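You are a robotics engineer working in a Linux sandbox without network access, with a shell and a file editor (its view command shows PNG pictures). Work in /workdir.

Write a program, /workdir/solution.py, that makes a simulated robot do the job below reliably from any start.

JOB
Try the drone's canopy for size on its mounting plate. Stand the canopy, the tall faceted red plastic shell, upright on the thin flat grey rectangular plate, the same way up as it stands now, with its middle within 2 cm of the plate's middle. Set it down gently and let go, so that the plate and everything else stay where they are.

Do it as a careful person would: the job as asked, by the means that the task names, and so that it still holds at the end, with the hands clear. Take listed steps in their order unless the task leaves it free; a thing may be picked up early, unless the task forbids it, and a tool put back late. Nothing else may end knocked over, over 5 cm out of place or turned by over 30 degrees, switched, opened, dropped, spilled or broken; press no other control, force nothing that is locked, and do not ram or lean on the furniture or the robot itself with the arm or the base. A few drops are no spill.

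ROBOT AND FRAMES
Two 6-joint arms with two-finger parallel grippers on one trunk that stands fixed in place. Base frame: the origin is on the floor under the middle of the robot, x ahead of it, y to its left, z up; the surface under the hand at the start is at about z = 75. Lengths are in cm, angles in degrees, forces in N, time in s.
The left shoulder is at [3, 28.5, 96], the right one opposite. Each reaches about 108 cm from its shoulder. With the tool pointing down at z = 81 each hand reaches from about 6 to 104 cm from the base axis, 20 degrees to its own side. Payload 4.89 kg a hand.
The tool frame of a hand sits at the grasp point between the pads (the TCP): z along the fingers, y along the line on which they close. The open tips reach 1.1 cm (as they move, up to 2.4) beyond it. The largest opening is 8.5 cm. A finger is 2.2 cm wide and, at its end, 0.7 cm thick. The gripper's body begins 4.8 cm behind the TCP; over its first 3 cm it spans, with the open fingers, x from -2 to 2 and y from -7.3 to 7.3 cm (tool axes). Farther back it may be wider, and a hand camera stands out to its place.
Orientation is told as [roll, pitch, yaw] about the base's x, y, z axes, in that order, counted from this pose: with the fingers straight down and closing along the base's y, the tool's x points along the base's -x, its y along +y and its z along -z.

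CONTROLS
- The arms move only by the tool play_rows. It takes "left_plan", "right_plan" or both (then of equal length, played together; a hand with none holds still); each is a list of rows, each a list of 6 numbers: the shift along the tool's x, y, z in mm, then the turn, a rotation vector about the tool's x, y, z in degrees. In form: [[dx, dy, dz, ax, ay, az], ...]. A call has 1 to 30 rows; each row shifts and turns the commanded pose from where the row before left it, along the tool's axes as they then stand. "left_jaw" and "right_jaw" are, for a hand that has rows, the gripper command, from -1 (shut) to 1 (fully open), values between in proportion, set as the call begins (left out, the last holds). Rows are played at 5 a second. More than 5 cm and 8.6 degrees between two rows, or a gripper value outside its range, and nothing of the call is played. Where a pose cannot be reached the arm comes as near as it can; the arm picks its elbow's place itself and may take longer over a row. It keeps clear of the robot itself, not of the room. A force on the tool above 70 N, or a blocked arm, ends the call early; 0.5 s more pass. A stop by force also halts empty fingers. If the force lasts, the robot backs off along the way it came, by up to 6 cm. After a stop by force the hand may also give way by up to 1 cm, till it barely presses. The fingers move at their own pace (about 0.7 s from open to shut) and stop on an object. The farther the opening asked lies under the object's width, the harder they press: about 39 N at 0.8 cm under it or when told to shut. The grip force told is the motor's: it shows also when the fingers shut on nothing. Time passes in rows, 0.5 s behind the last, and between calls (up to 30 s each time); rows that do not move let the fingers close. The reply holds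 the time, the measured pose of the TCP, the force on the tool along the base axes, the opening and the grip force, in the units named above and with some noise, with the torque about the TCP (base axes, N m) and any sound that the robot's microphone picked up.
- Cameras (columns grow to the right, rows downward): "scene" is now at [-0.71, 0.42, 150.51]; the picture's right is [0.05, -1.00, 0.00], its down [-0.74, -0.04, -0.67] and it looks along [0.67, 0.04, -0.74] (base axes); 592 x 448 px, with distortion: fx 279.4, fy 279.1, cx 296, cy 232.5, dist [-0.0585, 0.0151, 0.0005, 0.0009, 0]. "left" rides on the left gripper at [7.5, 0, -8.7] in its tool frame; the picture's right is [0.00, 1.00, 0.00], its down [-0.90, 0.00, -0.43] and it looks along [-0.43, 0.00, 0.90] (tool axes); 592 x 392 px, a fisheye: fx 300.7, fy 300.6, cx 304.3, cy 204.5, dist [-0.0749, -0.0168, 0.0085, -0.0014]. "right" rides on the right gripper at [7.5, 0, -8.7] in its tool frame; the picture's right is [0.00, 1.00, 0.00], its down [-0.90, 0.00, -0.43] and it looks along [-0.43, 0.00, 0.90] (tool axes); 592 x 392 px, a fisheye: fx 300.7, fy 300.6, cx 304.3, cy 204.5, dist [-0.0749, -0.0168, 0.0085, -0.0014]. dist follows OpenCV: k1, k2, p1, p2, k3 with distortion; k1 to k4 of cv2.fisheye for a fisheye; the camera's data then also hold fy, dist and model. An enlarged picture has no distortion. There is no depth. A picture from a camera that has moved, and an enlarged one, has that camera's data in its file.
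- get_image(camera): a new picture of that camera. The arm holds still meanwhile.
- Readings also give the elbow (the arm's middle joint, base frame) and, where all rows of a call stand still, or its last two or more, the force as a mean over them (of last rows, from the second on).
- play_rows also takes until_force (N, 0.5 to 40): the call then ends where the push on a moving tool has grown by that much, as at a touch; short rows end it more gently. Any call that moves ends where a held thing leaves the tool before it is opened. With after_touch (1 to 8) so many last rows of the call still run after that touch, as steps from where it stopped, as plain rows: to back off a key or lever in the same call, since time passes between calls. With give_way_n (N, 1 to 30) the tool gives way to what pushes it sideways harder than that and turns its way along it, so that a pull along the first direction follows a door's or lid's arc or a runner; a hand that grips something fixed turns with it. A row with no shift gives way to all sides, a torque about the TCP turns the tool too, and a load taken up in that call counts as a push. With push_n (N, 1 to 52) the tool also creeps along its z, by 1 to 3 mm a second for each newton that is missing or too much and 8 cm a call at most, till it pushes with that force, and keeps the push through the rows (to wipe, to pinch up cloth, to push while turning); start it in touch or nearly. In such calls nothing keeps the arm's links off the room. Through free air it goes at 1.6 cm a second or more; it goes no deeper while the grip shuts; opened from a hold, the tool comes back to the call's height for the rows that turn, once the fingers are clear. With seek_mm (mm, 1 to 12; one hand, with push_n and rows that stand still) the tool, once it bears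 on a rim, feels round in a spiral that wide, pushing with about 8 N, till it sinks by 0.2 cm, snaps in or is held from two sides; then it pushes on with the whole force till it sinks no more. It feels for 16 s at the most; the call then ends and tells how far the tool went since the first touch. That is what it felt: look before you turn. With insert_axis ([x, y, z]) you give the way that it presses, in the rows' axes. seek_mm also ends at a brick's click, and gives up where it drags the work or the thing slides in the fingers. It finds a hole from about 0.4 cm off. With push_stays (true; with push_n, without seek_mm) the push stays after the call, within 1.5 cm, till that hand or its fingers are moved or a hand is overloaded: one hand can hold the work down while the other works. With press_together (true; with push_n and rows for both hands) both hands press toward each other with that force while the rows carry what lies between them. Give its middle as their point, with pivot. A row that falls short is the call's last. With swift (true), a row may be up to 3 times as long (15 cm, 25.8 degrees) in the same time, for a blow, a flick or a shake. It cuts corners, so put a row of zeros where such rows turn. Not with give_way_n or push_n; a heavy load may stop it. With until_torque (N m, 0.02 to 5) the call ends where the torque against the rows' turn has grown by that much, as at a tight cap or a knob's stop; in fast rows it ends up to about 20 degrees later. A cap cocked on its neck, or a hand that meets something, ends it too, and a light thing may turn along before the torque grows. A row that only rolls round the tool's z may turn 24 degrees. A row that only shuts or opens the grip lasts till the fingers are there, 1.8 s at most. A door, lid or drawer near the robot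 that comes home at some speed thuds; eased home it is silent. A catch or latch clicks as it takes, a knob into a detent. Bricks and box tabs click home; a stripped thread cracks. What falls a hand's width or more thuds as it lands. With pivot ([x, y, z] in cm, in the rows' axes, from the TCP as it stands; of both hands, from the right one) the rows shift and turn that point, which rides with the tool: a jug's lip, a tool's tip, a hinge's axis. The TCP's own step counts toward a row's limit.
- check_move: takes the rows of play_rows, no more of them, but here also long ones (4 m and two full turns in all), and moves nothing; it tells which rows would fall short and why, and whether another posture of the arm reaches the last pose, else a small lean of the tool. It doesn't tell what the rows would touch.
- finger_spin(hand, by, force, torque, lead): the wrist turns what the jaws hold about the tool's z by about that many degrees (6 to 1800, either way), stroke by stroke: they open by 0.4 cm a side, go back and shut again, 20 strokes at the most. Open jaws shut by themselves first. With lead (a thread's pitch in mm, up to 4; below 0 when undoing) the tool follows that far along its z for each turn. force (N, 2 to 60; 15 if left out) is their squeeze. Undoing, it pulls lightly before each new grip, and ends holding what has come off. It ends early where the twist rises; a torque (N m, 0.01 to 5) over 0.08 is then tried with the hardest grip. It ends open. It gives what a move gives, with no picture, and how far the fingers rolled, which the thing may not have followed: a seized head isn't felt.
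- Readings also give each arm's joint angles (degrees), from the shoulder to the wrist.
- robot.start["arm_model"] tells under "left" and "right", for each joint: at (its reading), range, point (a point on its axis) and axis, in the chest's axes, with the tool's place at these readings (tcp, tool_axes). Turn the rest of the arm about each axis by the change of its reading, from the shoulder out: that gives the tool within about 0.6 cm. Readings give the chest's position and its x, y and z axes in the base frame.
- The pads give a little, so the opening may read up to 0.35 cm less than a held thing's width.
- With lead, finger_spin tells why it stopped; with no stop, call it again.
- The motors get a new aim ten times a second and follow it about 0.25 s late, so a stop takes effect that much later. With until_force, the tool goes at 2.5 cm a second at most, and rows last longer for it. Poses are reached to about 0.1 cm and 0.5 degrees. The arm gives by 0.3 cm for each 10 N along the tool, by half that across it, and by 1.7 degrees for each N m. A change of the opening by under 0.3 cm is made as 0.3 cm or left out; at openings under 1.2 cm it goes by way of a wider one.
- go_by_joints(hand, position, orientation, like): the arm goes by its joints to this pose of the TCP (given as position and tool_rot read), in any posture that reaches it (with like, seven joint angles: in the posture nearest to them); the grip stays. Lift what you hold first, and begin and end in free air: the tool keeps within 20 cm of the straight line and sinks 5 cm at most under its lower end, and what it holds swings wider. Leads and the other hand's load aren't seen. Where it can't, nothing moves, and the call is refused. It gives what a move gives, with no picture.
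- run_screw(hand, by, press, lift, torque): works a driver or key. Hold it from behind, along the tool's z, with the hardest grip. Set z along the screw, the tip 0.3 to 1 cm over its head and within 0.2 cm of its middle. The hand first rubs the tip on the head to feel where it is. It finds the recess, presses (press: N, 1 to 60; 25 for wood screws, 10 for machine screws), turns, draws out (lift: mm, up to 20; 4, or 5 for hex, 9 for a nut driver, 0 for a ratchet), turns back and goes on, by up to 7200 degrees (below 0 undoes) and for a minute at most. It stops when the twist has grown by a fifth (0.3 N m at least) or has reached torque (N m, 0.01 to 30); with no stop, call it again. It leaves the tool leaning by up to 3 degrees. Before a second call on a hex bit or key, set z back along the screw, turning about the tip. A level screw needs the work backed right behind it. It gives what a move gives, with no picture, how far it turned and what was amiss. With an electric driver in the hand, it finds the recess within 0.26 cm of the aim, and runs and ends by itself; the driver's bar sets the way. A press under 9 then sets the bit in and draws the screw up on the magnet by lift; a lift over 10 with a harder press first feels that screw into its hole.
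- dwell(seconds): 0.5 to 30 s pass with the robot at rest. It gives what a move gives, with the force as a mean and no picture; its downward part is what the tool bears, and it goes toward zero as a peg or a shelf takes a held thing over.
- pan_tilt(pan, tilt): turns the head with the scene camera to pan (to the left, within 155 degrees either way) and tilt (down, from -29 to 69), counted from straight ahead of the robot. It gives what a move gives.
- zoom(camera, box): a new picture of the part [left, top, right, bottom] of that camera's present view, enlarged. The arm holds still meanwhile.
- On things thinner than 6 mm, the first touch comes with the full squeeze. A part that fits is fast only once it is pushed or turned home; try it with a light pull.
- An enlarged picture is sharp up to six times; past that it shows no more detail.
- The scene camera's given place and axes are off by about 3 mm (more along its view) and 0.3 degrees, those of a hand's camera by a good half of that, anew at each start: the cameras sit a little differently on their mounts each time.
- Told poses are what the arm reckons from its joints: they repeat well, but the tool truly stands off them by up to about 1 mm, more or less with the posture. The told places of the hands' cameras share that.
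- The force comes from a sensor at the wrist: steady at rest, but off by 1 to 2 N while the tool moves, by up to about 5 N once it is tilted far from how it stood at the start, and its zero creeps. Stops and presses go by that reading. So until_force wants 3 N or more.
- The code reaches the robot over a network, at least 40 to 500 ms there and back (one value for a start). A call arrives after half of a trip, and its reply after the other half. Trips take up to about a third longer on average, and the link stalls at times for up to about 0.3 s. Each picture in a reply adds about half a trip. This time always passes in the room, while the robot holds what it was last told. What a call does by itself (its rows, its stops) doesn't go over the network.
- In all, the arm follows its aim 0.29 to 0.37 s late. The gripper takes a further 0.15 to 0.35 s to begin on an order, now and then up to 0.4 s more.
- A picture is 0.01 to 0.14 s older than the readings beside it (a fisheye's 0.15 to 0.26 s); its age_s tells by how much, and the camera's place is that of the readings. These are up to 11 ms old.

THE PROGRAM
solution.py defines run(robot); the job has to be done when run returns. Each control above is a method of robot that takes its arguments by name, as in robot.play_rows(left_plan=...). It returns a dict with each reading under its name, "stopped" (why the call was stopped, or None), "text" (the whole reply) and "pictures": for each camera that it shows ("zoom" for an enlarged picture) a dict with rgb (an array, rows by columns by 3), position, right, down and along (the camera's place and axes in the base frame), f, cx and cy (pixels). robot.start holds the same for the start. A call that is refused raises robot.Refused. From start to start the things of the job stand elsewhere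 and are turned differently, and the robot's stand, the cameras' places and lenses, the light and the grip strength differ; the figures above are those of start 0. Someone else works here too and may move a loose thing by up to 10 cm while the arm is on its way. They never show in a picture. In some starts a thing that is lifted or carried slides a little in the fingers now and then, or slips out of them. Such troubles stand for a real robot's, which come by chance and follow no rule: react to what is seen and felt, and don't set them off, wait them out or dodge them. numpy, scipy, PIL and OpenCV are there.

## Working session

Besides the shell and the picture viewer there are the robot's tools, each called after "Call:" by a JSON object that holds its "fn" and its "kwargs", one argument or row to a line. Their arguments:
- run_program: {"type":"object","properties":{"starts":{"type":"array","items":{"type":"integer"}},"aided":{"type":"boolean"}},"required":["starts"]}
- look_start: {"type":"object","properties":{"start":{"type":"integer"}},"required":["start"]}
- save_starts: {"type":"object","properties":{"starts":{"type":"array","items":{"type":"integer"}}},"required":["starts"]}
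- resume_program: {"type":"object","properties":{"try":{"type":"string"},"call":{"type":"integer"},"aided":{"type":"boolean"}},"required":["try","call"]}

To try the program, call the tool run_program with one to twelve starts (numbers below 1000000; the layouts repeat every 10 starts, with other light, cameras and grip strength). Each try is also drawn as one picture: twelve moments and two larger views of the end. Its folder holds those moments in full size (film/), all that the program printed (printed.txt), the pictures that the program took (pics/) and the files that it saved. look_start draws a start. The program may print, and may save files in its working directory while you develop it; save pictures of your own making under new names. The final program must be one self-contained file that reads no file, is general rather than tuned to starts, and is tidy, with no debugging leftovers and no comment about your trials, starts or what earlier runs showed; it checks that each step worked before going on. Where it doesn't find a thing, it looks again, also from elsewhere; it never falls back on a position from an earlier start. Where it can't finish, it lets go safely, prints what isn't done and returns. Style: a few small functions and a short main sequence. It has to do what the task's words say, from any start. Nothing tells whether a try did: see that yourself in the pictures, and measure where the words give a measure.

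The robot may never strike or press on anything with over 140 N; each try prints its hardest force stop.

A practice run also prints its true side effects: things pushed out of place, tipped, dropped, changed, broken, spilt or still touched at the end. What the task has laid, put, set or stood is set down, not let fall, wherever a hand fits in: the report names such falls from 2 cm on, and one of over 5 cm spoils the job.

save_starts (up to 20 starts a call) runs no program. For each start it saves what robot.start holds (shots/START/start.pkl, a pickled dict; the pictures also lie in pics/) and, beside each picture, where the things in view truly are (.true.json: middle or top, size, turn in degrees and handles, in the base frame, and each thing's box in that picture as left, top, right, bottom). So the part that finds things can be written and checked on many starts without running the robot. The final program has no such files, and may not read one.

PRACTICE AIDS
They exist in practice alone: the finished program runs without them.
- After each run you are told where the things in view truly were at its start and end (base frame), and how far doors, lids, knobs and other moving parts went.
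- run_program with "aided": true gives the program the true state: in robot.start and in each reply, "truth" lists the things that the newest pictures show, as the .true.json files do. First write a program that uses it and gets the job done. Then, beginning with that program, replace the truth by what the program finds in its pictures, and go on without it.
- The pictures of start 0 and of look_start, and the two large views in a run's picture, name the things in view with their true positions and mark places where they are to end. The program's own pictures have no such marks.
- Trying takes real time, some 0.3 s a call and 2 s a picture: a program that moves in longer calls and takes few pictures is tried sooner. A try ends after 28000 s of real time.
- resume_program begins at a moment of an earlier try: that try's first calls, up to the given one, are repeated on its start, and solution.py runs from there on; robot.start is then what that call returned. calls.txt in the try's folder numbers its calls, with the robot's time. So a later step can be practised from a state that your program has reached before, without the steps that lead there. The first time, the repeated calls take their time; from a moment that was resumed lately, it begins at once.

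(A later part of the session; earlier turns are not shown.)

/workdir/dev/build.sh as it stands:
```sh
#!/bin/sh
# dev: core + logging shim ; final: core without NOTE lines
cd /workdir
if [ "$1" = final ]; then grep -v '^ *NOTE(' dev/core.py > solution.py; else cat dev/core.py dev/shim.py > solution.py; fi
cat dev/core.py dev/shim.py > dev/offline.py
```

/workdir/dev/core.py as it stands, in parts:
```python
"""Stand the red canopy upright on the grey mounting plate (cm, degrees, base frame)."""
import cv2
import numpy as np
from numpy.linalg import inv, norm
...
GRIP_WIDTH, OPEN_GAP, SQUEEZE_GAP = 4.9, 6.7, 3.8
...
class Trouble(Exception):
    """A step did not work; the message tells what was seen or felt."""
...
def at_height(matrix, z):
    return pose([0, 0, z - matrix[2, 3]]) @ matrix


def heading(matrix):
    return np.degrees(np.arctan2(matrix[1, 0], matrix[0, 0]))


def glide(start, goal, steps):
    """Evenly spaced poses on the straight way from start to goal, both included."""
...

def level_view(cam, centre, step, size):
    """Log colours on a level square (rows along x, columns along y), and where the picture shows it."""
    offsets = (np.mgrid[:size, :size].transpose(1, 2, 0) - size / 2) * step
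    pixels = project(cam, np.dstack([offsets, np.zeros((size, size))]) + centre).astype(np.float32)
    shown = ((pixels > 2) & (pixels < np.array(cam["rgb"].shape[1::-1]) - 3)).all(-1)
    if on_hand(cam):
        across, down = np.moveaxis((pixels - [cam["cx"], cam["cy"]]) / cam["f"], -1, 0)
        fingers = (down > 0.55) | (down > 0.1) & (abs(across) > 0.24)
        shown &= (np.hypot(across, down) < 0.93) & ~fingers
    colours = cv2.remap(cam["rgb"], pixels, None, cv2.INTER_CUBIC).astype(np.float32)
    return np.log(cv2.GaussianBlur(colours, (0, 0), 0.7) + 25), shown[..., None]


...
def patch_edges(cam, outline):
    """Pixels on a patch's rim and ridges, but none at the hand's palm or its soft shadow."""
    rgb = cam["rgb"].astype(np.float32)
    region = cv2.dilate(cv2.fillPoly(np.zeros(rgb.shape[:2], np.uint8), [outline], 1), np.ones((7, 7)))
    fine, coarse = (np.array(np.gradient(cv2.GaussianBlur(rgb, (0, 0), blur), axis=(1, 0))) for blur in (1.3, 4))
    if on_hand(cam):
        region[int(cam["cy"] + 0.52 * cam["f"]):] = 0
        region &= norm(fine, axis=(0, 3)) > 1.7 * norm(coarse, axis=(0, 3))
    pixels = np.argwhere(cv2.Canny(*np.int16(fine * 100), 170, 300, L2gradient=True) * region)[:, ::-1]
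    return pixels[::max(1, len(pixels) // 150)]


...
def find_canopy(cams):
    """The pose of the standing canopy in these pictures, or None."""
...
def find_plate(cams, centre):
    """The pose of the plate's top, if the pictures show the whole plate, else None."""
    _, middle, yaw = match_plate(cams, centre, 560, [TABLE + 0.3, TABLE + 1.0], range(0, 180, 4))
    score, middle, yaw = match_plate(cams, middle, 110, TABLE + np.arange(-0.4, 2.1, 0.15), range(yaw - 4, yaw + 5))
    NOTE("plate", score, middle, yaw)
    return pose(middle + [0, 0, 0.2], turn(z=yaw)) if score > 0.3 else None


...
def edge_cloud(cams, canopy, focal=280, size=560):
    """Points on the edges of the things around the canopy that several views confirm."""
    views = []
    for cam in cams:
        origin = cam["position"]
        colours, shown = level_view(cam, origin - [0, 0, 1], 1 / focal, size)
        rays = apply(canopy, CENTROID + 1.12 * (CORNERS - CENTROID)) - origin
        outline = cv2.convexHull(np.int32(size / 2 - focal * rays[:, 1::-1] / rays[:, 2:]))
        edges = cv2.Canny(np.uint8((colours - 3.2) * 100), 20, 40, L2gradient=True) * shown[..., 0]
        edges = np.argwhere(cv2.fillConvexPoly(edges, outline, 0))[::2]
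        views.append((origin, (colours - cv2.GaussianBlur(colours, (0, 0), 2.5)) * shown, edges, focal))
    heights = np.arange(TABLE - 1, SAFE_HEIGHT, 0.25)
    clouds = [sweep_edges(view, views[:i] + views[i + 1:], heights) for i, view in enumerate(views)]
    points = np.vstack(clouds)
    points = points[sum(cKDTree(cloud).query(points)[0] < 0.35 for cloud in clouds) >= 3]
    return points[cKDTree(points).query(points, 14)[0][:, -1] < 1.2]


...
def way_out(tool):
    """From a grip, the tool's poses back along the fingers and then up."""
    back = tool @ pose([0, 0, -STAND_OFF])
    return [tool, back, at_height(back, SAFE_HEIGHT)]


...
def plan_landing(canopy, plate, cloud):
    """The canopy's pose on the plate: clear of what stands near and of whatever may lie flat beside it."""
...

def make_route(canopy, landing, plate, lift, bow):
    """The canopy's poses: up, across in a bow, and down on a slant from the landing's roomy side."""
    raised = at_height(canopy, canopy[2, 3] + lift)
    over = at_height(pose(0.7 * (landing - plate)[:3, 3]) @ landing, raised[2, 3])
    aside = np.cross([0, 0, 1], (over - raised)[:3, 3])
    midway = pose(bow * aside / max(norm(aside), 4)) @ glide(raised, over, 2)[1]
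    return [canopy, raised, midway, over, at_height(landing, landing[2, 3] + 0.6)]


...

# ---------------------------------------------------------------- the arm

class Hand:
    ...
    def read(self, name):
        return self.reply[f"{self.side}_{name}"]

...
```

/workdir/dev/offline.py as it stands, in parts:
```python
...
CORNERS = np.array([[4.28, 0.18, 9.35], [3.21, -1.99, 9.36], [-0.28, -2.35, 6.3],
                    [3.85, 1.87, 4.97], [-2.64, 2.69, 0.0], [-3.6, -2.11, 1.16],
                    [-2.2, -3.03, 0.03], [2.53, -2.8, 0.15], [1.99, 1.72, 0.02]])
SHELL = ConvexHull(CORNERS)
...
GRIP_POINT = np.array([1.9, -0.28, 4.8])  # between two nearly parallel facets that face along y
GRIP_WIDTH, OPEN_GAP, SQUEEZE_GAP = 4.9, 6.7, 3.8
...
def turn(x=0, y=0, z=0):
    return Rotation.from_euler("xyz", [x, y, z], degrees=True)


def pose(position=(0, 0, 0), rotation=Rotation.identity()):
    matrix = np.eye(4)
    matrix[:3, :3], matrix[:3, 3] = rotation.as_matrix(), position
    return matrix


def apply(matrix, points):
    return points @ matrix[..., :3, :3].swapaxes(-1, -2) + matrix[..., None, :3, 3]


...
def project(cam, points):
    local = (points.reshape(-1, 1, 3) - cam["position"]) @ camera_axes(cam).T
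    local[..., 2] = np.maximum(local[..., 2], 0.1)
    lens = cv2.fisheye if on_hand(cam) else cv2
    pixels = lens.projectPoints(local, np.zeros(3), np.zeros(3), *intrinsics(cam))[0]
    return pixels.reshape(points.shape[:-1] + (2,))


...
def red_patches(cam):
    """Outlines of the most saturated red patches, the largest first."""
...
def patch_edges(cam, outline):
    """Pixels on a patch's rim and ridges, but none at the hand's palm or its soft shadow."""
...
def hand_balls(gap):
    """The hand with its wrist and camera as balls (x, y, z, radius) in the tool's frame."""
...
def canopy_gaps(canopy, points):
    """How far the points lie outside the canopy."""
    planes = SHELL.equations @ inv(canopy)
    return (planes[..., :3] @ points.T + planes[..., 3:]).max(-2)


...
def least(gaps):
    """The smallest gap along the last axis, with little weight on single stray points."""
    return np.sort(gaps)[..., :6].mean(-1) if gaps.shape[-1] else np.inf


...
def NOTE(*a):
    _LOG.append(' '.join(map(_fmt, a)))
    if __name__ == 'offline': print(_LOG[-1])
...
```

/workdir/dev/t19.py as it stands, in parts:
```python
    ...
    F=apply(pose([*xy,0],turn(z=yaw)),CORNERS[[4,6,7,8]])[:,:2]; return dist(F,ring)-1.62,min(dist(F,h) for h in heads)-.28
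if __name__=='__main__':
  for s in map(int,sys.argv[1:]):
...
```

View /tmp/m.png

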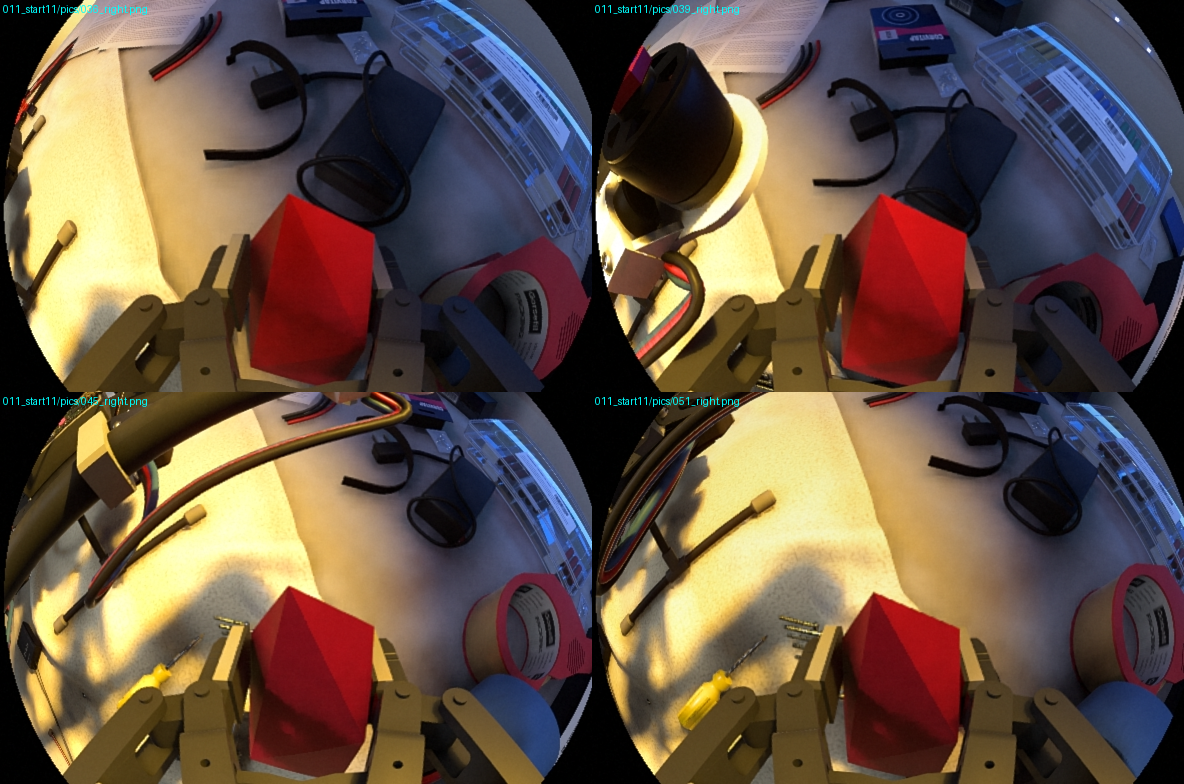

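```bash
cd /workdir && sed -n 1,60p dev/lib.py | grep -n "def " ; cat runs/011_start11/pics/051_right.json | head -c 700; cat > dev/t24.py <<'EOF'
import sys; sys.path.insert(0,'dev')
from offline import *
import offline as O
import json
from PIL import Image
def load(p):
    c=json.load(open(p+'.json')); c['rgb']=np.array(Image.open(p+'.png').convert('RGB'))
    for k in ('position','right','down','along'): c[k]=np.array(c[k],float)
    return c
def draw(cam,can,col,img,s):
    px=project(cam,apply(can,CORNERS))
    facing = SHELL.equations @ inv(can) @ [*cam["position"], 1] > 0
    for t in SHELL.simplices[facing]:
        cv2.polylines(img,[np.int32((px[t]+.5)*s)],True,col,1)
if __name__=='__main__':
    out=[]
    for n,g in (('036',pose([101.22,-3.58,75.38],turn(.2,0,44.2))),('039',pose([101.36,-3.44,79.61],turn(.2,-.1,44.2))),('045',pose([90.87,-5.61,79.62],turn(.3,.3,54.8))),('051',pose([92.51,-4.42,75.84],turn(.2,-8.9,54.4)))):
        cam=load(f'runs/011_start11/pics/{n}_right')
        s=3; img=cv2.resize(cam['rgb'],None,fx=s,fy=s)
        o=red_patches(cam)[0]; e=patch_edges(cam,o)
        draw(cam,g,(255,255,255),img,s)
        for p in e: cv2.circle(img,tuple(np.int32((p+.5)*s)),2,(0,255,0),-1)
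        out.append(img[170*s:392*s,230*s:400*s])
    Image.fromarray(np.hstack(out)).save('/tmp/m.png')
EOF
python3 dev/t24.py
```

```text
5:def tool_R(rpy): return Rot.from_euler('xyz',rpy,degrees=True).as_matrix()@R0
6:def load(path):
9:def axes(c): return np.array([c['right'],c['down'],c['along']],float)
10:def K(c): return np.array([[c['f'],0,c['cx']],[0,c.get('fy',c['f']),c['cy']],[0,0,1.]])
11:def project(c,P):
23:def rays(c,px):
28:def on_z(c,px,z):
30:def tri(obs):
35:def fk(m,q,chest=np.array([0,0,96.])):
44:def ik(m,p,R,q0=None):
47:    def f(x):
51:def aim(az,tilt,roll=0):
{"position": [92.97, -4.18, 92.69], "right": [0.8187, -0.5741, 0.0046], "down": [-0.5459, -0.781, -0.3035], "along": [0.1779, 0.246, -0.9528], "f": 300.7, "cx": 304.3, "cy": 204.5, "fy": 300.6, "dist": [-0.0749, -0.0168, 0.0085, -0.0014], "model": "fisheye", "age_s": 0.18}
```

View /tmp/m.png

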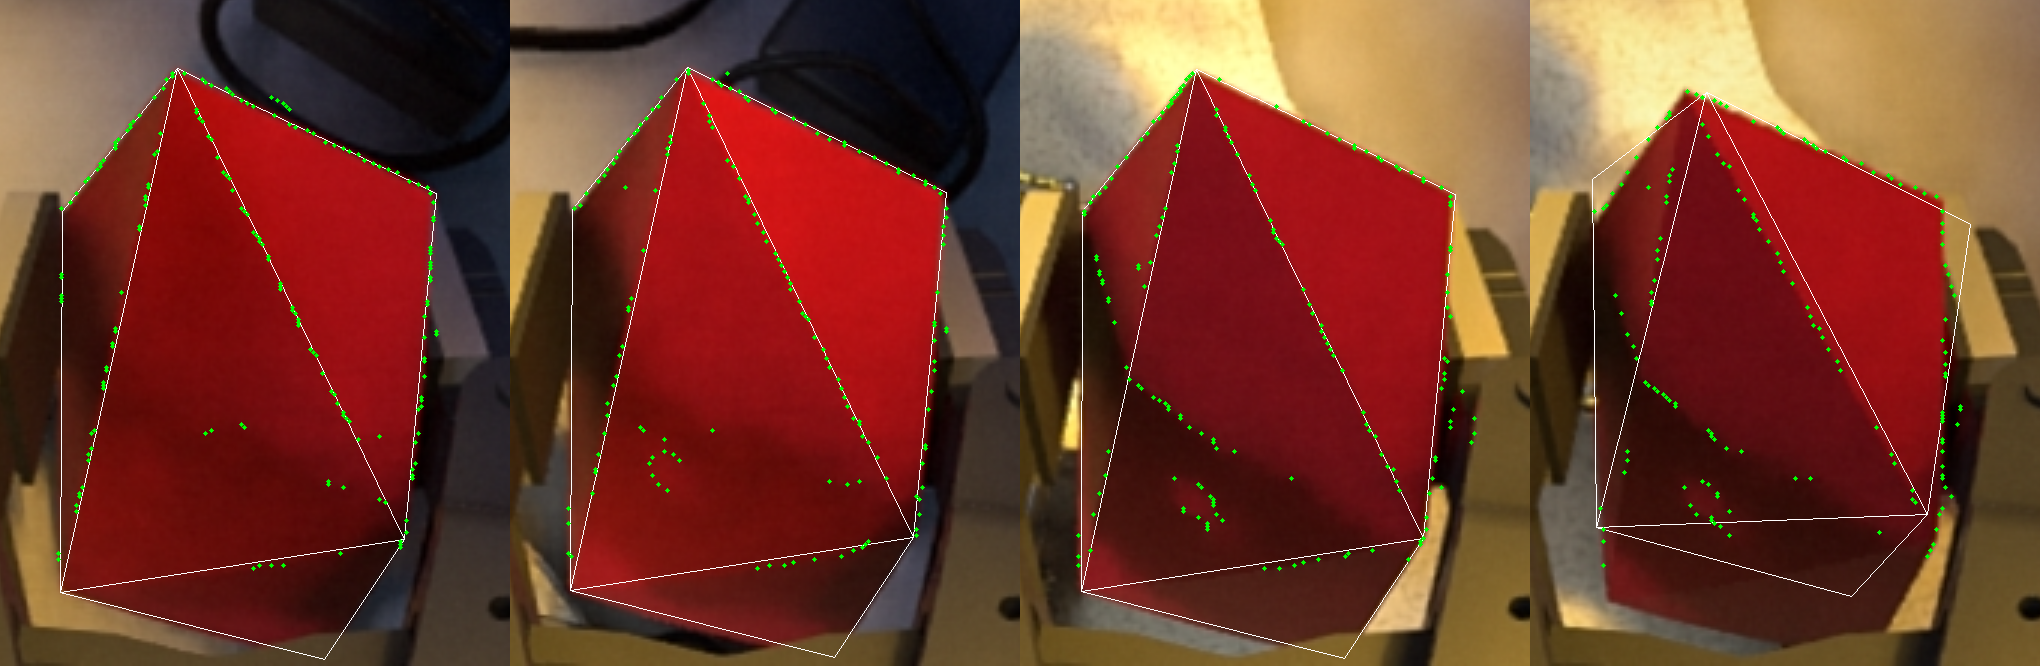

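```bash
cd /workdir
ls /tmp/sc*.npz; cat dev/t19.py
```

```text
/tmp/sc1.npz
/tmp/sc2.npz
/tmp/sc3.npz
/tmp/sc4.npz
/tmp/sc5.npz
/tmp/sc6.npz
/tmp/sc7.npz
/tmp/sc8.npz
from offline import *
import offline,sys,time
OFF={0:(0,0),3:(0,0),6:(0,0),9:(0,0),1:(5,5),4:(5,5),7:(5,5),2:(0,5),5:(0,5),8:(0,5)}
ring=np.array([3.55,-1.65]); heads=np.array([[-2.65,2.4],[-2.1,3.35],[-2.05,4.15]])
def dist(poly,q): return -cv2.pointPolygonTest(np.float32(poly),tuple(map(float,q)),True)
def true_room(xy,yaw):
    F=apply(pose([*xy,0],turn(z=yaw)),CORNERS[[4,6,7,8]])[:,:2]; return dist(F,ring)-1.62,min(dist(F,h) for h in heads)-.28
if __name__=='__main__':
  for s in map(int,sys.argv[1:]):
    d=np.load(f'/tmp/sc{s}.npz'); c=d['c']; t=time.time(); g,r=plan_route(c,pose(d['p']+[0,0,.2],turn(z=36)),d['cl'])
    end=r[-1]@inv(c)@pose([96.2+OFF[s][0],-8.45+OFF[s][1],75],turn(z=45)); end=r[-1]
    xy=(r[-1]-c)[:2,3]+np.array([96.2,-8.42])-[87.9,-10.2]; yaw=np.degrees(np.arctan2(end[1,0],end[0,0]))
    print('   true offset',xy.round(2),round(yaw),'ring %.2f screw %.2f'%true_room(xy,yaw),round(time.time()-t))
```

```bash
cd /workdir/dev && cat > t25.py <<'EOF'
from offline import *
import sys
for s in (3,1,2):
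    d=np.load(f'/tmp/sc{s}.npz'); c=d['c']; cloud=d['cl']; p=d['p']
    cloud = cloud[canopy_gaps(c, cloud) > np.interp(cloud[:, 2] - c[2, 3], [2, 9], [0.5, 1.9])]
    ob=cloud[cloud[:,2]>p[2]+1.2]; T=cKDTree(ob); near=ob[norm(ob-(c[:3,3]+p)/2,axis=1)<16]
    balls=hand_balls(GRIP_WIDTH)
    print(s,c[:3,3].round(1),p.round(1))
    for tilt in (40,49):
      grip=pose(GRIP_POINT,turn(180,-tilt))
      for lift in (1.5,):
        for dx in (-1,-2,-3,-4,-5,-6,-7,-8,-9):
            best=[]
            for dy in np.arange(-3,4,.25):
                for yaw in range(0,91,5):
                    P=pose(c[:3,3]+[dx,dy,lift],turn(z=yaw))
                    h=(T.query(apply(P@grip,balls[:,:3]))[0]-balls[:,3]); k=h.argmin()
                    g=least(canopy_gaps(P,near))
                    best.append((min(h[k],g),dy,yaw,h[k],k,g))
            print(tilt,lift,dx,np.round(max(best),2))
EOF
python3 t25.py
```

```text
3 [96.2 -8.4 75.3] [ 87.8 -10.2  75.8]
40 1.5 -1 [ 0.8  1.5 30.   0.9 29.   0.8]
40 1.5 -2 [ 0.45  1.5  45.    0.45 29.    0.49]
40 1.5 -3 [ 0.27  2.   25.    0.28 29.    0.27]
40 1.5 -4 [ 0.04  2.   35.    0.04 29.    0.11]
40 1.5 -5 [ 0.03  1.75 30.    0.03 21.    0.06]
40 1.5 -6 [ 0.15  1.75 35.    0.15 29.    0.19]
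40 1.5 -7 [ 0.33  1.25 35.    0.33 21.    0.36]
40 1.5 -8 [ 0.63  1.   35.    0.65 29.    0.63]
40 1.5 -9 [ 0.95  0.5  35.    1.02 29.    0.95]
49 1.5 -1 [ 0.92  1.5  45.    0.92 29.    0.95]
49 1.5 -2 [ 0.61  1.5  65.    0.62 29.    0.61]
49 1.5 -3 [ 0.39  1.75 60.    0.41 29.    0.39]
49 1.5 -4 [ 0.33  1.75 80.    0.38 29.    0.33]
49 1.5 -5 [ 0.36  2.25 30.    0.36 29.    0.43]
49 1.5 -6 [ 0.45  1.75 25.    0.7  21.    0.45]
49 1.5 -7 [ 0.58  1.5  15.    0.64 21.    0.58]
49 1.5 -8 [ 0.67  1.   30.    1.31 29.    0.67]
49 1.5 -9 [ 0.99  0.5  45.    1.7  29.    0.99]
1 [101.4  -3.5  75. ] [93.  -5.3 75.6]
40 1.5 -1 [ 0.76  1.25 40.    0.76 29.    0.8 ]
40 1.5 -2 [ 0.42  1.5  45.    0.43 29.    0.42]
40 1.5 -3 [ 0.2  2.  25.   0.2 29.   0.3]
40 1.5 -4 [ 0.04  2.   30.    0.04 29.    0.17]
40 1.5 -5 [ 0.11  1.75 30.    0.11 21.    0.14]
40 1.5 -6 [ 0.21  1.5  30.    0.21 21.    0.22]
40 1.5 -7 [ 0.29  1.25 40.    0.39 21.    0.29]
40 1.5 -8 [ 0.48  0.75 45.    0.73 29.    0.48]
40 1.5 -9 [ 1.03  0.5  40.    1.03 29.    1.04]
49 1.5 -1 [ 0.96  1.25 60.    0.96 29.    0.99]
49 1.5 -2 [ 0.58  1.5  55.    0.6  29.    0.58]
49 1.5 -3 [ 0.49  1.75 75.    0.49 29.    0.56]
49 1.5 -4 [ 0.39  2.25 30.    0.47 29.    0.39]
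49 1.5 -5 [ 0.38  2.25 80.    0.38 29.    0.47]
49 1.5 -6 [ 0.39  1.5  20.    0.39 21.    0.43]
49 1.5 -7 [ 0.56  1.25 20.    0.79 21.    0.56]
49 1.5 -8 [ 0.69  1.   20.    0.81 21.    0.69]
49 1.5 -9 [ 1.09  0.5  45.    1.92 29.    1.09]
2 [96.1 -3.4 75.2] [87.7 -5.2 75.8]
40 1.5 -1 [ 1.   -3.   90.    1.62 23.    1.  ]
40 1.5 -2 [ 0.65  1.5  45.    0.65 29.    0.66]
40 1.5 -3 [ 0.39  2.   25.    0.52 29.    0.39]
40 1.5 -4 [ 0.22  2.   35.    0.22 29.    0.23]
40 1.5 -5 [ 0.1   2.   35.    0.1  29.    0.15]
40 1.5 -6 [ 0.24  2.   35.    0.24 29.    0.41]
40 1.5 -7 [ 0.26  1.5  45.    0.6  29.    0.26]
40 1.5 -8 [ 0.58  1.   40.    0.76 21.    0.58]
40 1.5 -9 [ 1.07  0.5  50.    1.21 29.    1.07]
49 1.5 -1 [ 1.3   1.25 65.    1.37 28.    1.3 ]
49 1.5 -2 [ 0.9  1.5 70.   1.  29.   0.9]
49 1.5 -3 [ 0.71  2.   65.    0.72 29.    0.71]
49 1.5 -4 [ 0.56  2.   75.    0.64 29.    0.56]
49 1.5 -5 [ 0.57  2.25 80.    0.57 29.    0.58]
49 1.5 -6 [ 0.54  1.75 20.    0.54 21.    0.55]
49 1.5 -7 [ 0.66  1.5  20.    0.8  21.    0.66]
49 1.5 -8 [ 0.79  1.25 15.    0.91 21.    0.79]
49 1.5 -9 [ 1.1   0.75 55.    1.81 29.    1.1 ]
```

```bash
cd /workdir && cp dev/core.py dev/core_v1.py && python3 - <<'EOF'
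s=open('dev/core.py').read()
a=s.index("def make_route("); b=s.index("# ---------------------------------------------------------------- the arm")
s=s[:a]+'''def make_route(canopy, landing, plate, lift, bow, lean):
    """The canopy's poses: up, across in a bow, leaning into it, and down from the landing's roomy side."""
    height = max(canopy[2, 3], landing[2, 3]) + lift
    raised, over = at_height(canopy, height), at_height(pose(0.6 * (landing - plate)[:3, 3]) @ landing, height)
    ahead = (over - raised)[:3, 3] / max(norm((over - raised)[:3, 3]), 4)
    shift = bow * np.cross([0, 0, 1], ahead) + [0, 0, abs(3 * np.radians(bow * lean))]
    tip = Rotation.from_rotvec(bow * lean * ahead, degrees=True)
    midway = [pose(at[:3, 3] + shift, tip * Rotation.from_matrix(at[:3, :3])) for at in glide(raised, over, 3)[1:3]]
    return [canopy, raised, *midway, over, at_height(landing, landing[2, 3] + 0.5)]


def way_through(stops):
    return np.vstack([glide(start, goal, 6) for start, goal in zip(stops, stops[1:])])


def hand_room(tools, gap, obstacles):
    balls = hand_balls(gap)
    return (obstacles.query(apply(tools, balls[:, :3]))[0] - balls[:, 3]).min()


def plan_route(canopy, plate, cloud):
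    """The tool's pose on the canopy and the canopy's way to the plate: low, with room on all sides."""
    cloud = cloud[canopy_gaps(canopy, cloud) > np.interp(cloud[:, 2] - canopy[2, 3], [2, 9], [0.5, 1.9])]
    landing = plan_landing(canopy, plate, cloud)
    obstacles = cKDTree(cloud[cloud[:, 2] > plate[2, 3] + 1])
    near = obstacles.data[np.minimum(canopy_gaps(canopy, obstacles.data), canopy_gaps(landing, obstacles.data)) < 5]
    grips = [pose(GRIP_POINT, turn(180, -tilt)) for tilt in (43, 46, 49)]
    entries = [[hand_room(way_through(way_out(end @ grip)), OPEN_GAP, obstacles) for end in (canopy, landing)]
               for grip in grips]
    plans = []
    for lift, bow, lean in itertools.product((0.8, 1.6, 2.4, 3.2), np.arange(-4, 4.1, 1), (0, 1.5, 3)):
        route = make_route(canopy, landing, plate, lift, bow, lean)
        way = way_through(route)
        canopy_room = least(canopy_gaps(way[10:-7], near).min(0))
        for grip, entry in zip(grips, entries):
            rooms = np.array([*entry, hand_room(way @ grip, GRIP_WIDTH, obstacles), canopy_room])
            cost = (np.maximum(1.2 - rooms, 0) ** 2).sum() + 0.3 * lift + 0.01 * abs(bow) * (1 + lean)
            plans.append((cost, rooms, grip, route))
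    _, rooms, grip, route = min(plans, key=lambda plan: plan[0])
    NOTE("plan", grip, "lift", route[1][2, 3] - canopy[2, 3], "mid", route[2], "off", (landing - plate)[:2, 3], heading(landing), rooms)
    if rooms.min() < -0.4:
        raise Trouble("no clear way to the plate is seen")
    return grip, route


'''+s[b:]
s=s.replace("import cv2\n","import itertools\n\nimport cv2\n",1)
open('dev/core.py','w').write(s)
EOF
dev/build.sh; cd dev; python3 t19.py 1 2 3 4 5 6 7 8
```

```text
plan [ 1.9  -0.28  4.8 ] [180. -43.   0.] lift 3.27 mid [97.21 -1.54 78.49] [ 3.8 -2.  51.7] off [-1.17 -0.6 ] 65.08 [0.34 0.98 1.02 0.65]
   true offset [-1.24 -0.58] 65 ring 0.30 screw 0.54 2
plan [ 1.9  -0.28  4.8 ] [180. -43.   0.] lift 3.21 mid [92.31 -2.15 78.4 ] [-0.   0.5 48.1] off [-1.1  -0.18] 54.74 [0.1  1.32 0.78 0.87]
   true offset [-1.17 -0.16] 55 ring 0.24 screw 0.51 1
plan [ 1.9  -0.28  4.8 ] [180. -43.   0.] lift 3.07 mid [ 93.17 -11.1   78.71] [-4.8  4.  48. ] off [-1.26 -0.3 ] 54.85 [0.33 1.12 0.96 0.82]
   true offset [-1.33 -0.27] 55 ring 0.32 screw 0.48 2
plan [ 1.9  -0.28  4.8 ] [180. -43.   0.] lift 3.14 mid [97.97 -5.11 78.41] [-2.3  2.4 50.1] off [-1.07 -0.4 ] 60.18 [0.3  0.9  0.99 0.7 ]
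   true offset [-1.13 -0.38] 60 ring 0.21 screw 0.61 2
plan [ 1.9  -0.28  4.8 ] [180. -43.   0.] lift 2.34 mid [91.46 -0.17 78.08] [10.2 -6.4 48.1] off [-1.21 -0.38] 55.27 [0.26 0.93 0.93 0.6 ]
   true offset [-1.27 -0.35] 55 ring 0.24 screw 0.58 2
plan [ 1.9  -0.28  4.8 ] [180. -43.   0.] lift 3.22 mid [ 92.95 -10.05  78.86] [-2.3  2.2 51.6] off [-1.23 -0.52] 65.02 [-0.12  0.91  0.47  0.77]
   true offset [-1.3  -0.49] 65 ring 0.38 screw 0.45 2
plan [ 1.9  -0.28  4.8 ] [180. -43.   0.] lift 3.71 mid [97.8  -5.11 78.6 ] [ 0.4  0.6 45.7] off [-1.2   0.12] 45.72 [0.13 0.83 0.77 1.11]
   true offset [-1.19  0.2 ] 46 ring 0.24 screw 0.27 1
plan [ 1.9  -0.28  4.8 ] [180. -43.   0.] lift 3.11 mid [93.33 -5.98 78.56] [-4.6  3.9 46.8] off [-1.14  0.04] 50.27 [0.42 0.42 1.08 0.81]
   true offset [-1.21  0.06] 50 ring 0.29 screw 0.36 2
```

```bash
cd /workdir/dev && cat > t26.py <<'EOF'
from offline import *
import sys
np.set_printoptions(linewidth=220,suppress=True)
for s in (3,1):
    d=np.load(f'/tmp/sc{s}.npz'); c=d['c']; cloud=d['cl']; plate=pose(d['p']+[0,0,.2],turn(z=36))
    cloud = cloud[canopy_gaps(c, cloud) > np.interp(cloud[:, 2] - c[2, 3], [2, 9], [0.5, 1.9])]
    landing=plan_landing(c,plate,cloud)
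    T=cKDTree(cloud[cloud[:,2]>plate[2,3]+1]); near=T.data[norm(T.data-(c[:3,3]+d['p'])/2,axis=1)<16]
    balls=hand_balls(GRIP_WIDTH)
    for bow,lean in ((-3,3),(-4,3),(-3.5,1.5)):
        r=make_route(c,landing,plate,.8,bow,lean); w=way_through(r)[7::2]
        grip=pose(GRIP_POINT,turn(180,-46))
        h=(T.query(apply(w@grip,balls[:,:3]))[0]-balls[:,3])
        print(s,bow,lean); print(' xy',(w[:,:2,3]-c[:2,3]).round(1).T.tolist()); print(' hand',h.min(1).round(1),h.argmin(1)); print(' can',least(canopy_gaps(w,near)).round(1))
EOF
python3 t26.py
```

```text
3 -3 3
 xy [[0.0, -1.4, -2.7, -4.1, -4.7, -5.8, -7.0, -7.6, -8.5, -9.4, -10.4, -10.3, -10.0, -9.8], [0.0, 0.7, 1.5, 2.2, 2.1, 1.8, 1.6, 1.4, 0.2, -1.0, -2.2, -2.2, -2.1, -2.1]]
 hand [1.9 1.9 1.8 1.8 1.9 2.2 2.3 2.3 2.3 2.2 2.2 2.1 2.  1.9] [ 6 29 29 29 29 10  9  9  9  0  0  0  0  0]
 can [ 0.9  0.4  0.1  0.1 -0.   0.   0.1  0.4  0.3  0.4  0.6  0.5  0.3  0.2]
3 -4 3
 xy [[0.0, -1.4, -2.9, -4.3, -4.9, -6.0, -7.2, -7.8, -8.6, -9.5, -10.4, -10.3, -10.0, -9.8], [0.0, 1.1, 2.1, 3.2, 3.0, 2.8, 2.5, 2.4, 0.9, -0.7, -2.2, -2.2, -2.1, -2.1]]
 hand [1.9 1.9 1.7 1.7 1.8 2.1 2.1 2.3 2.5 2.3 2.2 2.1 2.  1.9] [ 6 29 29 29 29 29 20 20  9  0  0  0  0  0]
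 can [0.9 0.5 0.3 0.6 0.6 0.6 0.5 0.5 0.8 0.7 0.6 0.5 0.3 0.2]
3 -3.5 1.5
 xy [[0.0, -1.4, -2.8, -4.2, -4.8, -5.9, -7.1, -7.7, -8.6, -9.5, -10.4, -10.3, -10.0, -9.8], [0.0, 0.9, 1.8, 2.7, 2.6, 2.3, 2.1, 1.9, 0.5, -0.8, -2.2, -2.2, -2.1, -2.1]]
 hand [1.9 1.5 0.9 0.7 0.8 1.  1.3 1.4 2.1 2.2 2.2 2.1 2.  1.9] [ 6 29 29 29 29 29 29 29 29  0  0  0  0  0]
 can [0.9 0.5 0.2 0.4 0.4 0.3 0.1 0.  0.6 0.6 0.6 0.5 0.3 0.2]
1 -3 3
 xy [[0.0, -1.4, -2.8, -4.2, -4.8, -5.9, -7.0, -7.6, -8.5, -9.4, -10.2, -10.1, -9.9, -9.7], [0.0, 0.7, 1.3, 2.0, 1.8, 1.5, 1.2, 1.1, -0.2, -1.4, -2.7, -2.7, -2.5, -2.4]]
 hand [2.1 2.  1.9 2.1 2.3 2.2 2.1 2.1 2.  2.1 2.1 2.1 2.  1.9] [ 6 29 29 29 29 10  9  9  9  9  0  0  0  0]
 can [ 0.9  0.5  0.2 -0.  -0.1 -0.2 -0.2  0.1  0.   0.2  0.6  0.5  0.4  0.2]
1 -4 3
 xy [[0.0, -1.5, -3.0, -4.4, -5.0, -6.1, -7.3, -7.9, -8.6, -9.4, -10.2, -10.1, -9.9, -9.7], [0.0, 1.0, 2.0, 3.0, 2.8, 2.5, 2.2, 2.1, 0.5, -1.1, -2.7, -2.7, -2.5, -2.4]]
 hand [2.1 2.  1.8 2.  2.2 2.3 2.3 2.3 2.1 2.2 2.1 2.1 2.  1.9] [ 6 29 29 29 29 10 10 10  9  9  0  0  0  0]
 can [0.9 0.6 0.4 0.6 0.6 0.5 0.5 0.5 0.5 0.5 0.6 0.5 0.4 0.2]
1 -3.5 1.5
 xy [[0.0, -1.4, -2.9, -4.3, -4.9, -6.0, -7.2, -7.7, -8.6, -9.4, -10.2, -10.1, -9.9, -9.7], [0.0, 0.8, 1.7, 2.5, 2.3, 2.0, 1.7, 1.6, 0.1, -1.3, -2.7, -2.7, -2.5, -2.4]]
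 hand [2.1 1.5 1.1 1.1 1.2 1.5 1.6 1.8 2.6 2.4 2.1 2.1 2.  1.9] [ 6 29 29 29 29 29 29 29 29  9  0  0  0  0]
 can [0.9 0.5 0.3 0.3 0.3 0.2 0.1 0.2 0.2 0.4 0.6 0.5 0.4 0.2]
```

```bash
cd /workdir && sed -i 's/for at in glide(raised, over, 3)\[1:3\]\]/for at in glide(raised, over, 6)[[1, 5]]]/' dev/core.py && dev/build.sh && cd dev && sed -i 's/((-3,3),(-4,3),(-3.5,1.5))/((-3,2),(-4,2),(-4.5,2),(-4,1.5))/' t26.py && python3 t26.py | grep -v xy
```

```text
3 -3 2
 hand [1.9 1.8 1.4 1.  1.  1.5 2.1 2.3 2.7 2.4 2.2 2.1 2.  1.9] [ 6 29 29 29 29 29 29 29  0  0  0  0  0  0]
 can [0.9 0.8 0.8 0.8 0.2 0.  0.4 0.8 1.1 0.9 0.6 0.5 0.3 0.2]
3 -4 2
 hand [1.9 1.7 1.2 0.8 0.8 1.3 1.8 1.9 2.5 2.5 2.2 2.1 2.  1.9] [ 6 29 29 29 29 29 29 29 29  0  0  0  0  0]
 can [0.9 0.9 1.  1.1 0.7 0.3 0.2 0.3 1.  1.1 0.6 0.5 0.3 0.2]
3 -4.5 2
 hand [1.9 1.7 1.1 0.7 0.7 1.1 1.6 1.8 2.4 2.6 2.2 2.1 2.  1.9] [ 6 29 29 29 29 29 29 29 29  0  0  0  0  0]
 can [0.9 0.9 1.1 1.  0.5 0.2 0.2 0.2 0.9 1.2 0.6 0.5 0.3 0.2]
3 -4 1.5
 hand [1.9 1.6 0.9 0.5 0.5 0.9 1.3 1.5 2.2 2.5 2.2 2.1 2.  1.9] [ 6 29 29 29 29 29 29 29 29  0  0  0  0  0]
 can [0.9 0.9 1.  1.1 0.7 0.2 0.1 0.2 1.  1.1 0.6 0.5 0.3 0.2]
1 -3 2
 hand [2.1 1.9 1.5 1.1 1.3 2.  2.5 2.8 2.7 2.5 2.1 2.1 2.  1.9] [ 6 29 29 29 29 29 29 29  9  0  0  0  0  0]
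 can [ 0.9  0.8  0.8  0.8  0.3 -0.2  0.4  1.1  0.9  0.7  0.6  0.5  0.4  0.2]
1 -4 2
 hand [2.1 1.8 1.3 0.9 1.  1.7 2.2 2.5 2.9 2.7 2.1 2.1 2.  1.9] [ 6 29 29 29 29 29 29 29  9  9  0  0  0  0]
 can [0.9 0.9 1.  1.  0.7 0.3 0.3 0.9 1.3 0.9 0.6 0.5 0.4 0.2]
1 -4.5 2
 hand [2.1 1.8 1.2 0.8 0.9 1.6 2.1 2.4 3.  2.7 2.1 2.1 2.  1.9] [ 6 29 29 29 29 29 29 29 29  9  0  0  0  0]
 can [0.9 1.  1.1 0.6 0.4 0.2 0.3 0.5 1.3 1.  0.6 0.5 0.4 0.2]
1 -4 1.5
 hand [2.1 1.7 1.  0.6 0.7 1.3 1.8 2.1 2.8 2.7 2.1 2.1 2.  1.9] [ 6 29 29 29 29 29 29 29 29  0  0  0  0  0]
 can [0.9 0.9 1.  1.1 0.7 0.2 0.2 0.8 1.3 0.9 0.6 0.5 0.4 0.2]
```

```bash
cd /workdir/dev && cat > t27.py <<'EOF'
from offline import *
import matplotlib; matplotlib.use('Agg'); import matplotlib.pyplot as plt
fig,ax=plt.subplots(1,2,figsize=(16,8))
s=3
d=np.load(f'/tmp/sc{s}.npz'); c=d['c']; cloud=d['cl']; plate=pose(d['p']+[0,0,.2],turn(z=36))
cloud = cloud[canopy_gaps(c, cloud) > np.interp(cloud[:, 2] - c[2, 3], [2, 9], [0.5, 1.9])]
q=cloud[(abs(cloud[:,0]-92)<14)&(abs(cloud[:,1]+8)<14)]
q=q[np.argsort(q[:,2])]
sc=ax[0].scatter(q[:,0],q[:,1],c=q[:,2],s=4,cmap='turbo',vmin=75,vmax=93); plt.colorbar(sc); ax[0].set_aspect('equal'); ax[0].grid()
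F=apply(c,CORNERS); ax[0].plot(*F[[4,5,6,7,1,0,3,4],:2].T,'r')
q=q[(q[:,0]>86)&(q[:,0]<97)]
ax[1].scatter(q[:,1],q[:,2],c=q[:,0],s=4,cmap='turbo'); ax[1].set_aspect('equal'); ax[1].grid()
for t in SHELL.simplices: ax[1].plot(F[list(t)+[t[0]],1],F[list(t)+[t[0]],2],'r',lw=.5)
plt.tight_layout(); plt.savefig('/tmp/m.png',dpi=80)
EOF
python3 t27.py
```

```text
Traceback (most recent call last):
  File "/workdir/dev/t27.py", line 2, in <module>
    import matplotlib; matplotlib.use('Agg'); import matplotlib.pyplot as plt
    ^^^^^^^^^^^^^^^^^
ModuleNotFoundError: No module named 'matplotlib'
```

View /tmp/m.png

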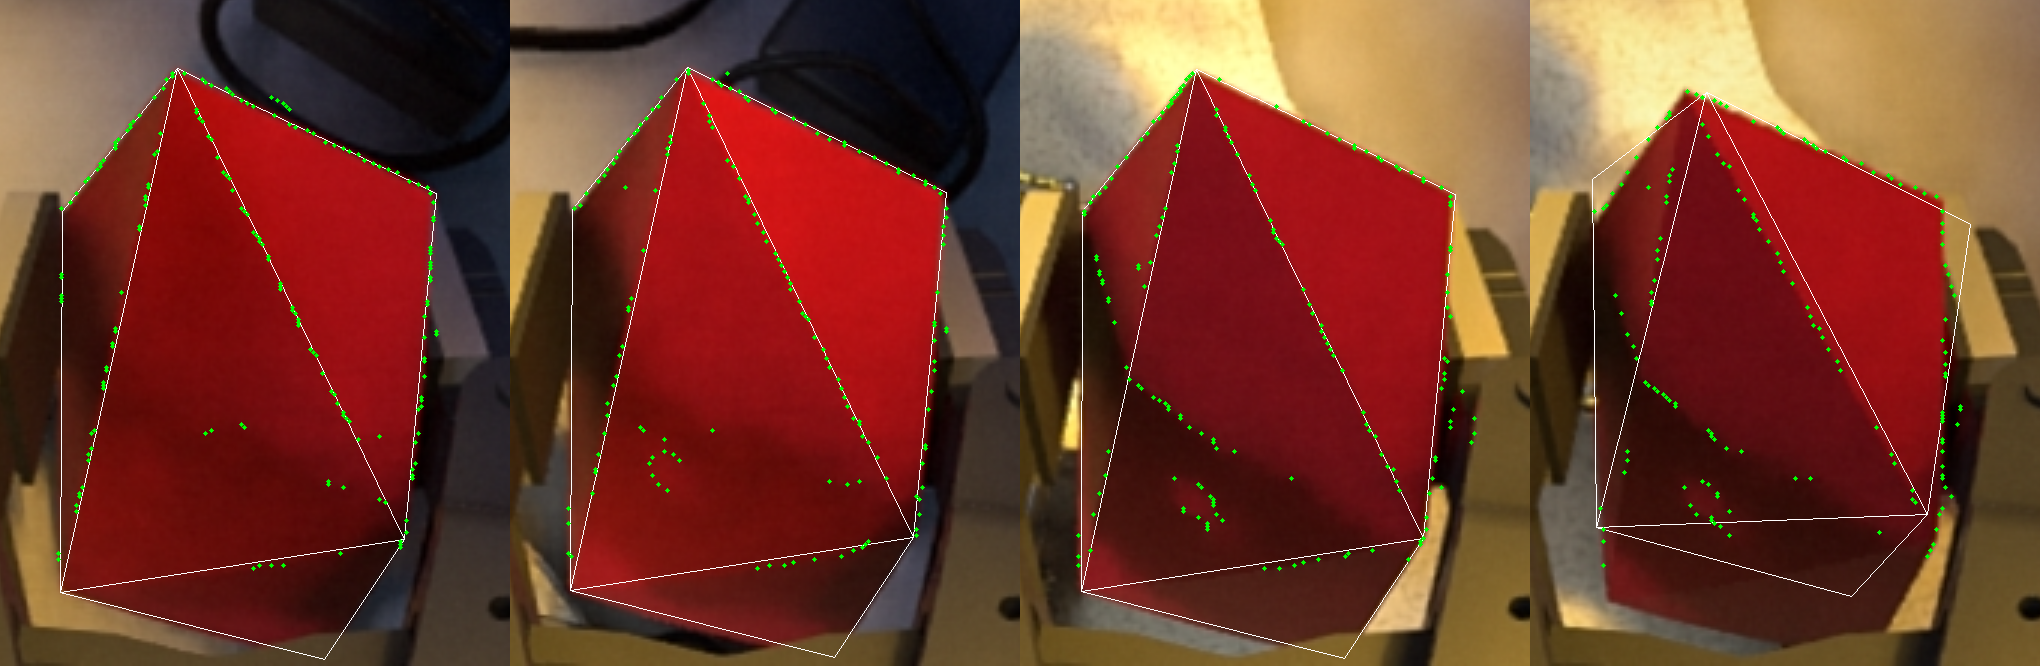

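```bash
cd /workdir/dev && cat > plot.py <<'EOF'
import cv2, numpy as np
def panel(q,i,j,k,x0,y0,w,h,lo,hi,S=28,polys=()):
    img=np.full((int(h*S),int(w*S),3),255,np.uint8)
    f=lambda p:(int((p[i]-x0)*S),int((y0+h-p[j])*S))
    for x in range(int(x0),int(x0+w)+1):
        if x%2==0: cv2.line(img,(int((x-x0)*S),0),(int((x-x0)*S),9999),(225,)*3); cv2.putText(img,str(x),(int((x-x0)*S),12),0,.35,(0,0,0))
    for y in range(int(y0),int(y0+h)+1):
        if y%2==0: cv2.line(img,(0,int((y0+h-y)*S)),(9999,int((y0+h-y)*S)),(225,)*3); cv2.putText(img,str(y),(0,int((y0+h-y)*S)),0,.35,(0,0,0))
    q=q[np.argsort(q[:,k])]
    col=cv2.applyColorMap(np.uint8(np.clip((q[:,k]-lo)/(hi-lo),0,1)*255)[:,None],cv2.COLORMAP_TURBO)[:,0]
    for p,c in zip(q,col): cv2.circle(img,f(p),2,c.tolist(),-1)
    for P in polys: cv2.polylines(img,[np.int32([f(p) for p in P])],True,(0,0,255),1)
    return img
EOF
cat > t27.py <<'EOF'
from offline import *
from plot import panel
s=3
d=np.load(f'/tmp/sc{s}.npz'); c=d['c']; cloud=d['cl']
cloud = cloud[canopy_gaps(c, cloud) > np.interp(cloud[:, 2] - c[2, 3], [2, 9], [0.5, 1.9])]
F=apply(c,CORNERS)[SHELL.simplices]
a=panel(cloud,0,1,2,78,-22,28,24,75,93,polys=F)
b=panel(cloud[(cloud[:,0]>86)&(cloud[:,0]<97)],1,2,0,-18,74,22,24,86,97,polys=F)
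cv2.imwrite('/tmp/m.png',np.hstack([a,b]))
EOF
python3 t27.py
```

```text
(no output)
```

View /tmp/m.png

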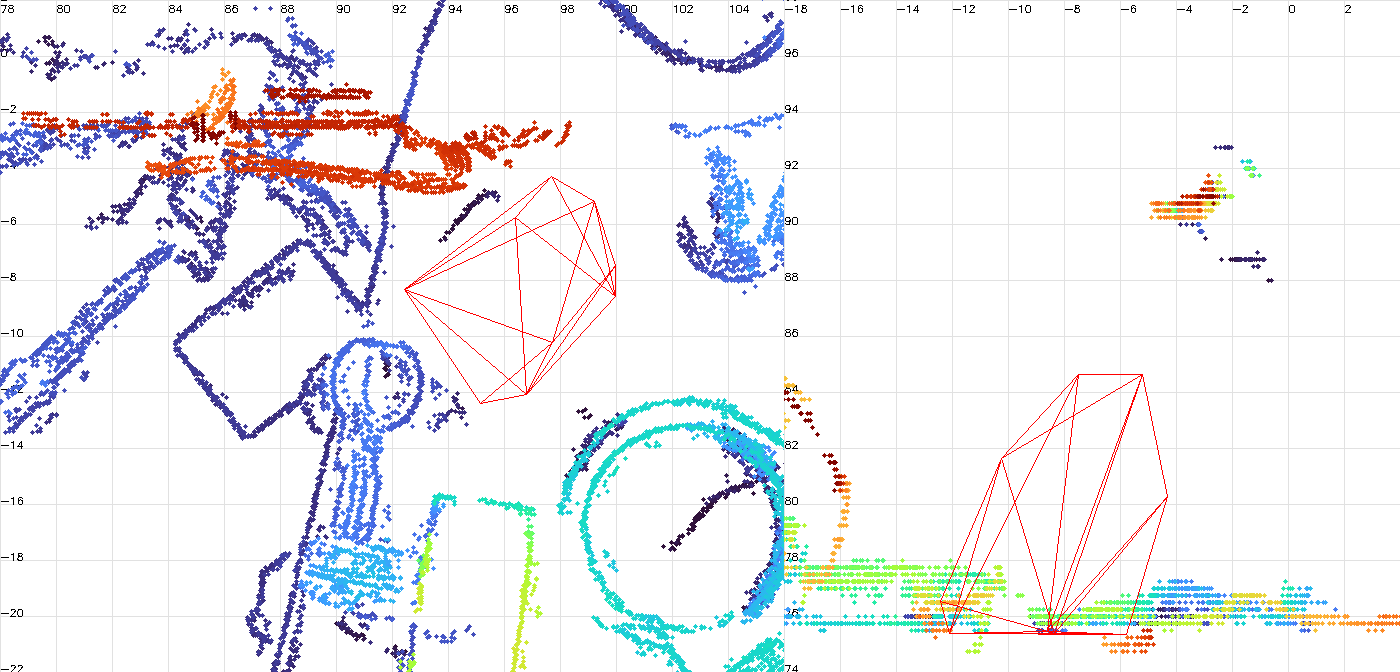

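```bash
cd /workdir && python3 - <<'EOF'
s=open('dev/core.py').read()
s=s.replace('''def level_view(cam, centre, step, size):''','''def slopes(image, blur):
    return np.array(np.gradient(cv2.GaussianBlur(image, (0, 0), blur), axis=(1, 0)))


def crisp(image):
    """Where a colour picture changes more sharply than at the rim of a soft shadow."""
    return norm(slopes(image, 1.3), axis=(0, 3)) > 1.7 * norm(slopes(image, 4), axis=(0, 3))


def level_view(cam, centre, step, size):''')
s=s.replace('''    fine, coarse = (np.array(np.gradient(cv2.GaussianBlur(rgb, (0, 0), blur), axis=(1, 0))) for blur in (1.3, 4))
''','')
s=s.replace('''        region &= norm(fine, axis=(0, 3)) > 1.7 * norm(coarse, axis=(0, 3))
    pixels = np.argwhere(cv2.Canny(*np.int16(fine * 100),''','''        region &= crisp(rgb)
    pixels = np.argwhere(cv2.Canny(*np.int16(slopes(rgb, 1.3) * 100),''')
s=s.replace('''L2gradient=True) * shown[..., 0]
''','''L2gradient=True) * shown[..., 0] * crisp(colours)
''')
open('dev/core.py','w').write(s)
EOF
dev/build.sh; cat > dev/scene.py <<'EOF'
import sys,glob,json,time,os; sys.path.insert(0,'/workdir/dev')
from offline import *
from PIL import Image
def load(p):
    p=p[:-4] if p.endswith('.png') else p
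    c=json.load(open(p+'.json')); c['rgb']=np.array(Image.open(p+'.png').convert('RGB'))
    for k in ('position','right','down','along'): c[k]=np.array(c[k],float)
    return c
def surveycams(run):
    cams=[load(p) for p in sorted(glob.glob(f'/workdir/runs/{run}/pics/*_right.png'))[1:12]]
    return [c for c in cams if c['position'][2]>108 and c['position'][0]>60][:7]
def make(run):
    cams=surveycams(run); c=find_canopy(cams); p=find_plate(cams,c[:3,3]); cl=edge_cloud(cams,c)
    np.savez(f'/tmp/s_{run}.npz',c=c,p=p,cl=cl); print(run,len(cams),len(cl))
if __name__=='__main__':
    for r in sys.argv[1:]: make(r)
EOF
cd dev; python3 scene.py 011_start10 011_start11 & python3 scene.py 011_start12 011_start13; wait
cat > t27.py <<'EOF'
from offline import *
from plot import panel
import sys
out=[]
for r in sys.argv[1:]:
    d=np.load(f'/tmp/s_{r}.npz'); c=d['c']; cloud=d['cl']
    cloud = cloud[canopy_gaps(c, cloud) > np.interp(cloud[:, 2] - c[2, 3], [2, 9], [0.5, 1.9])]
    sh=np.array([96.2,-8.4,0])-c[:3,3]*[1,1,0]; cloud=cloud+sh
    F=apply(c,CORNERS)[SHELL.simplices]+sh
    out.append(panel(cloud[cloud[:,2]<84],0,1,2,80,-18,24,19,75,79.5,polys=F,S=26))
cv2.imwrite('/tmp/m.png',np.vstack([np.hstack(out[i:i+2]) for i in range(0,len(out),2)]))
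EOF
python3 t27.py 011_start10 011_start11 011_start12 011_start13
```

```text
find_canopy 0.95 7 [96.6  -8.53 75.07] [-0.3  0.3 44.6]
plate 0.44 [ 88.23 -10.28  75.65] 36
011_start10 7 16602
find_canopy 0.96 7 [101.34  -3.46  75.46] [-0.   0.2 44.6]
plate 0.48 [92.97 -5.21 76.1 ] 35
011_start11 7 19389
find_canopy 0.96 7 [96.14 -3.3  75.32] [-0.   0.5 44.7]
plate 0.47 [87.77 -5.05 75.8 ] 35
011_start12 7 20751
find_canopy 0.95 7 [96.05 -8.49 75.19] [ 0.4  0.6 45. ]
plate 0.45 [ 87.68 -10.25  75.8 ] 35
011_start13 7 18643
```

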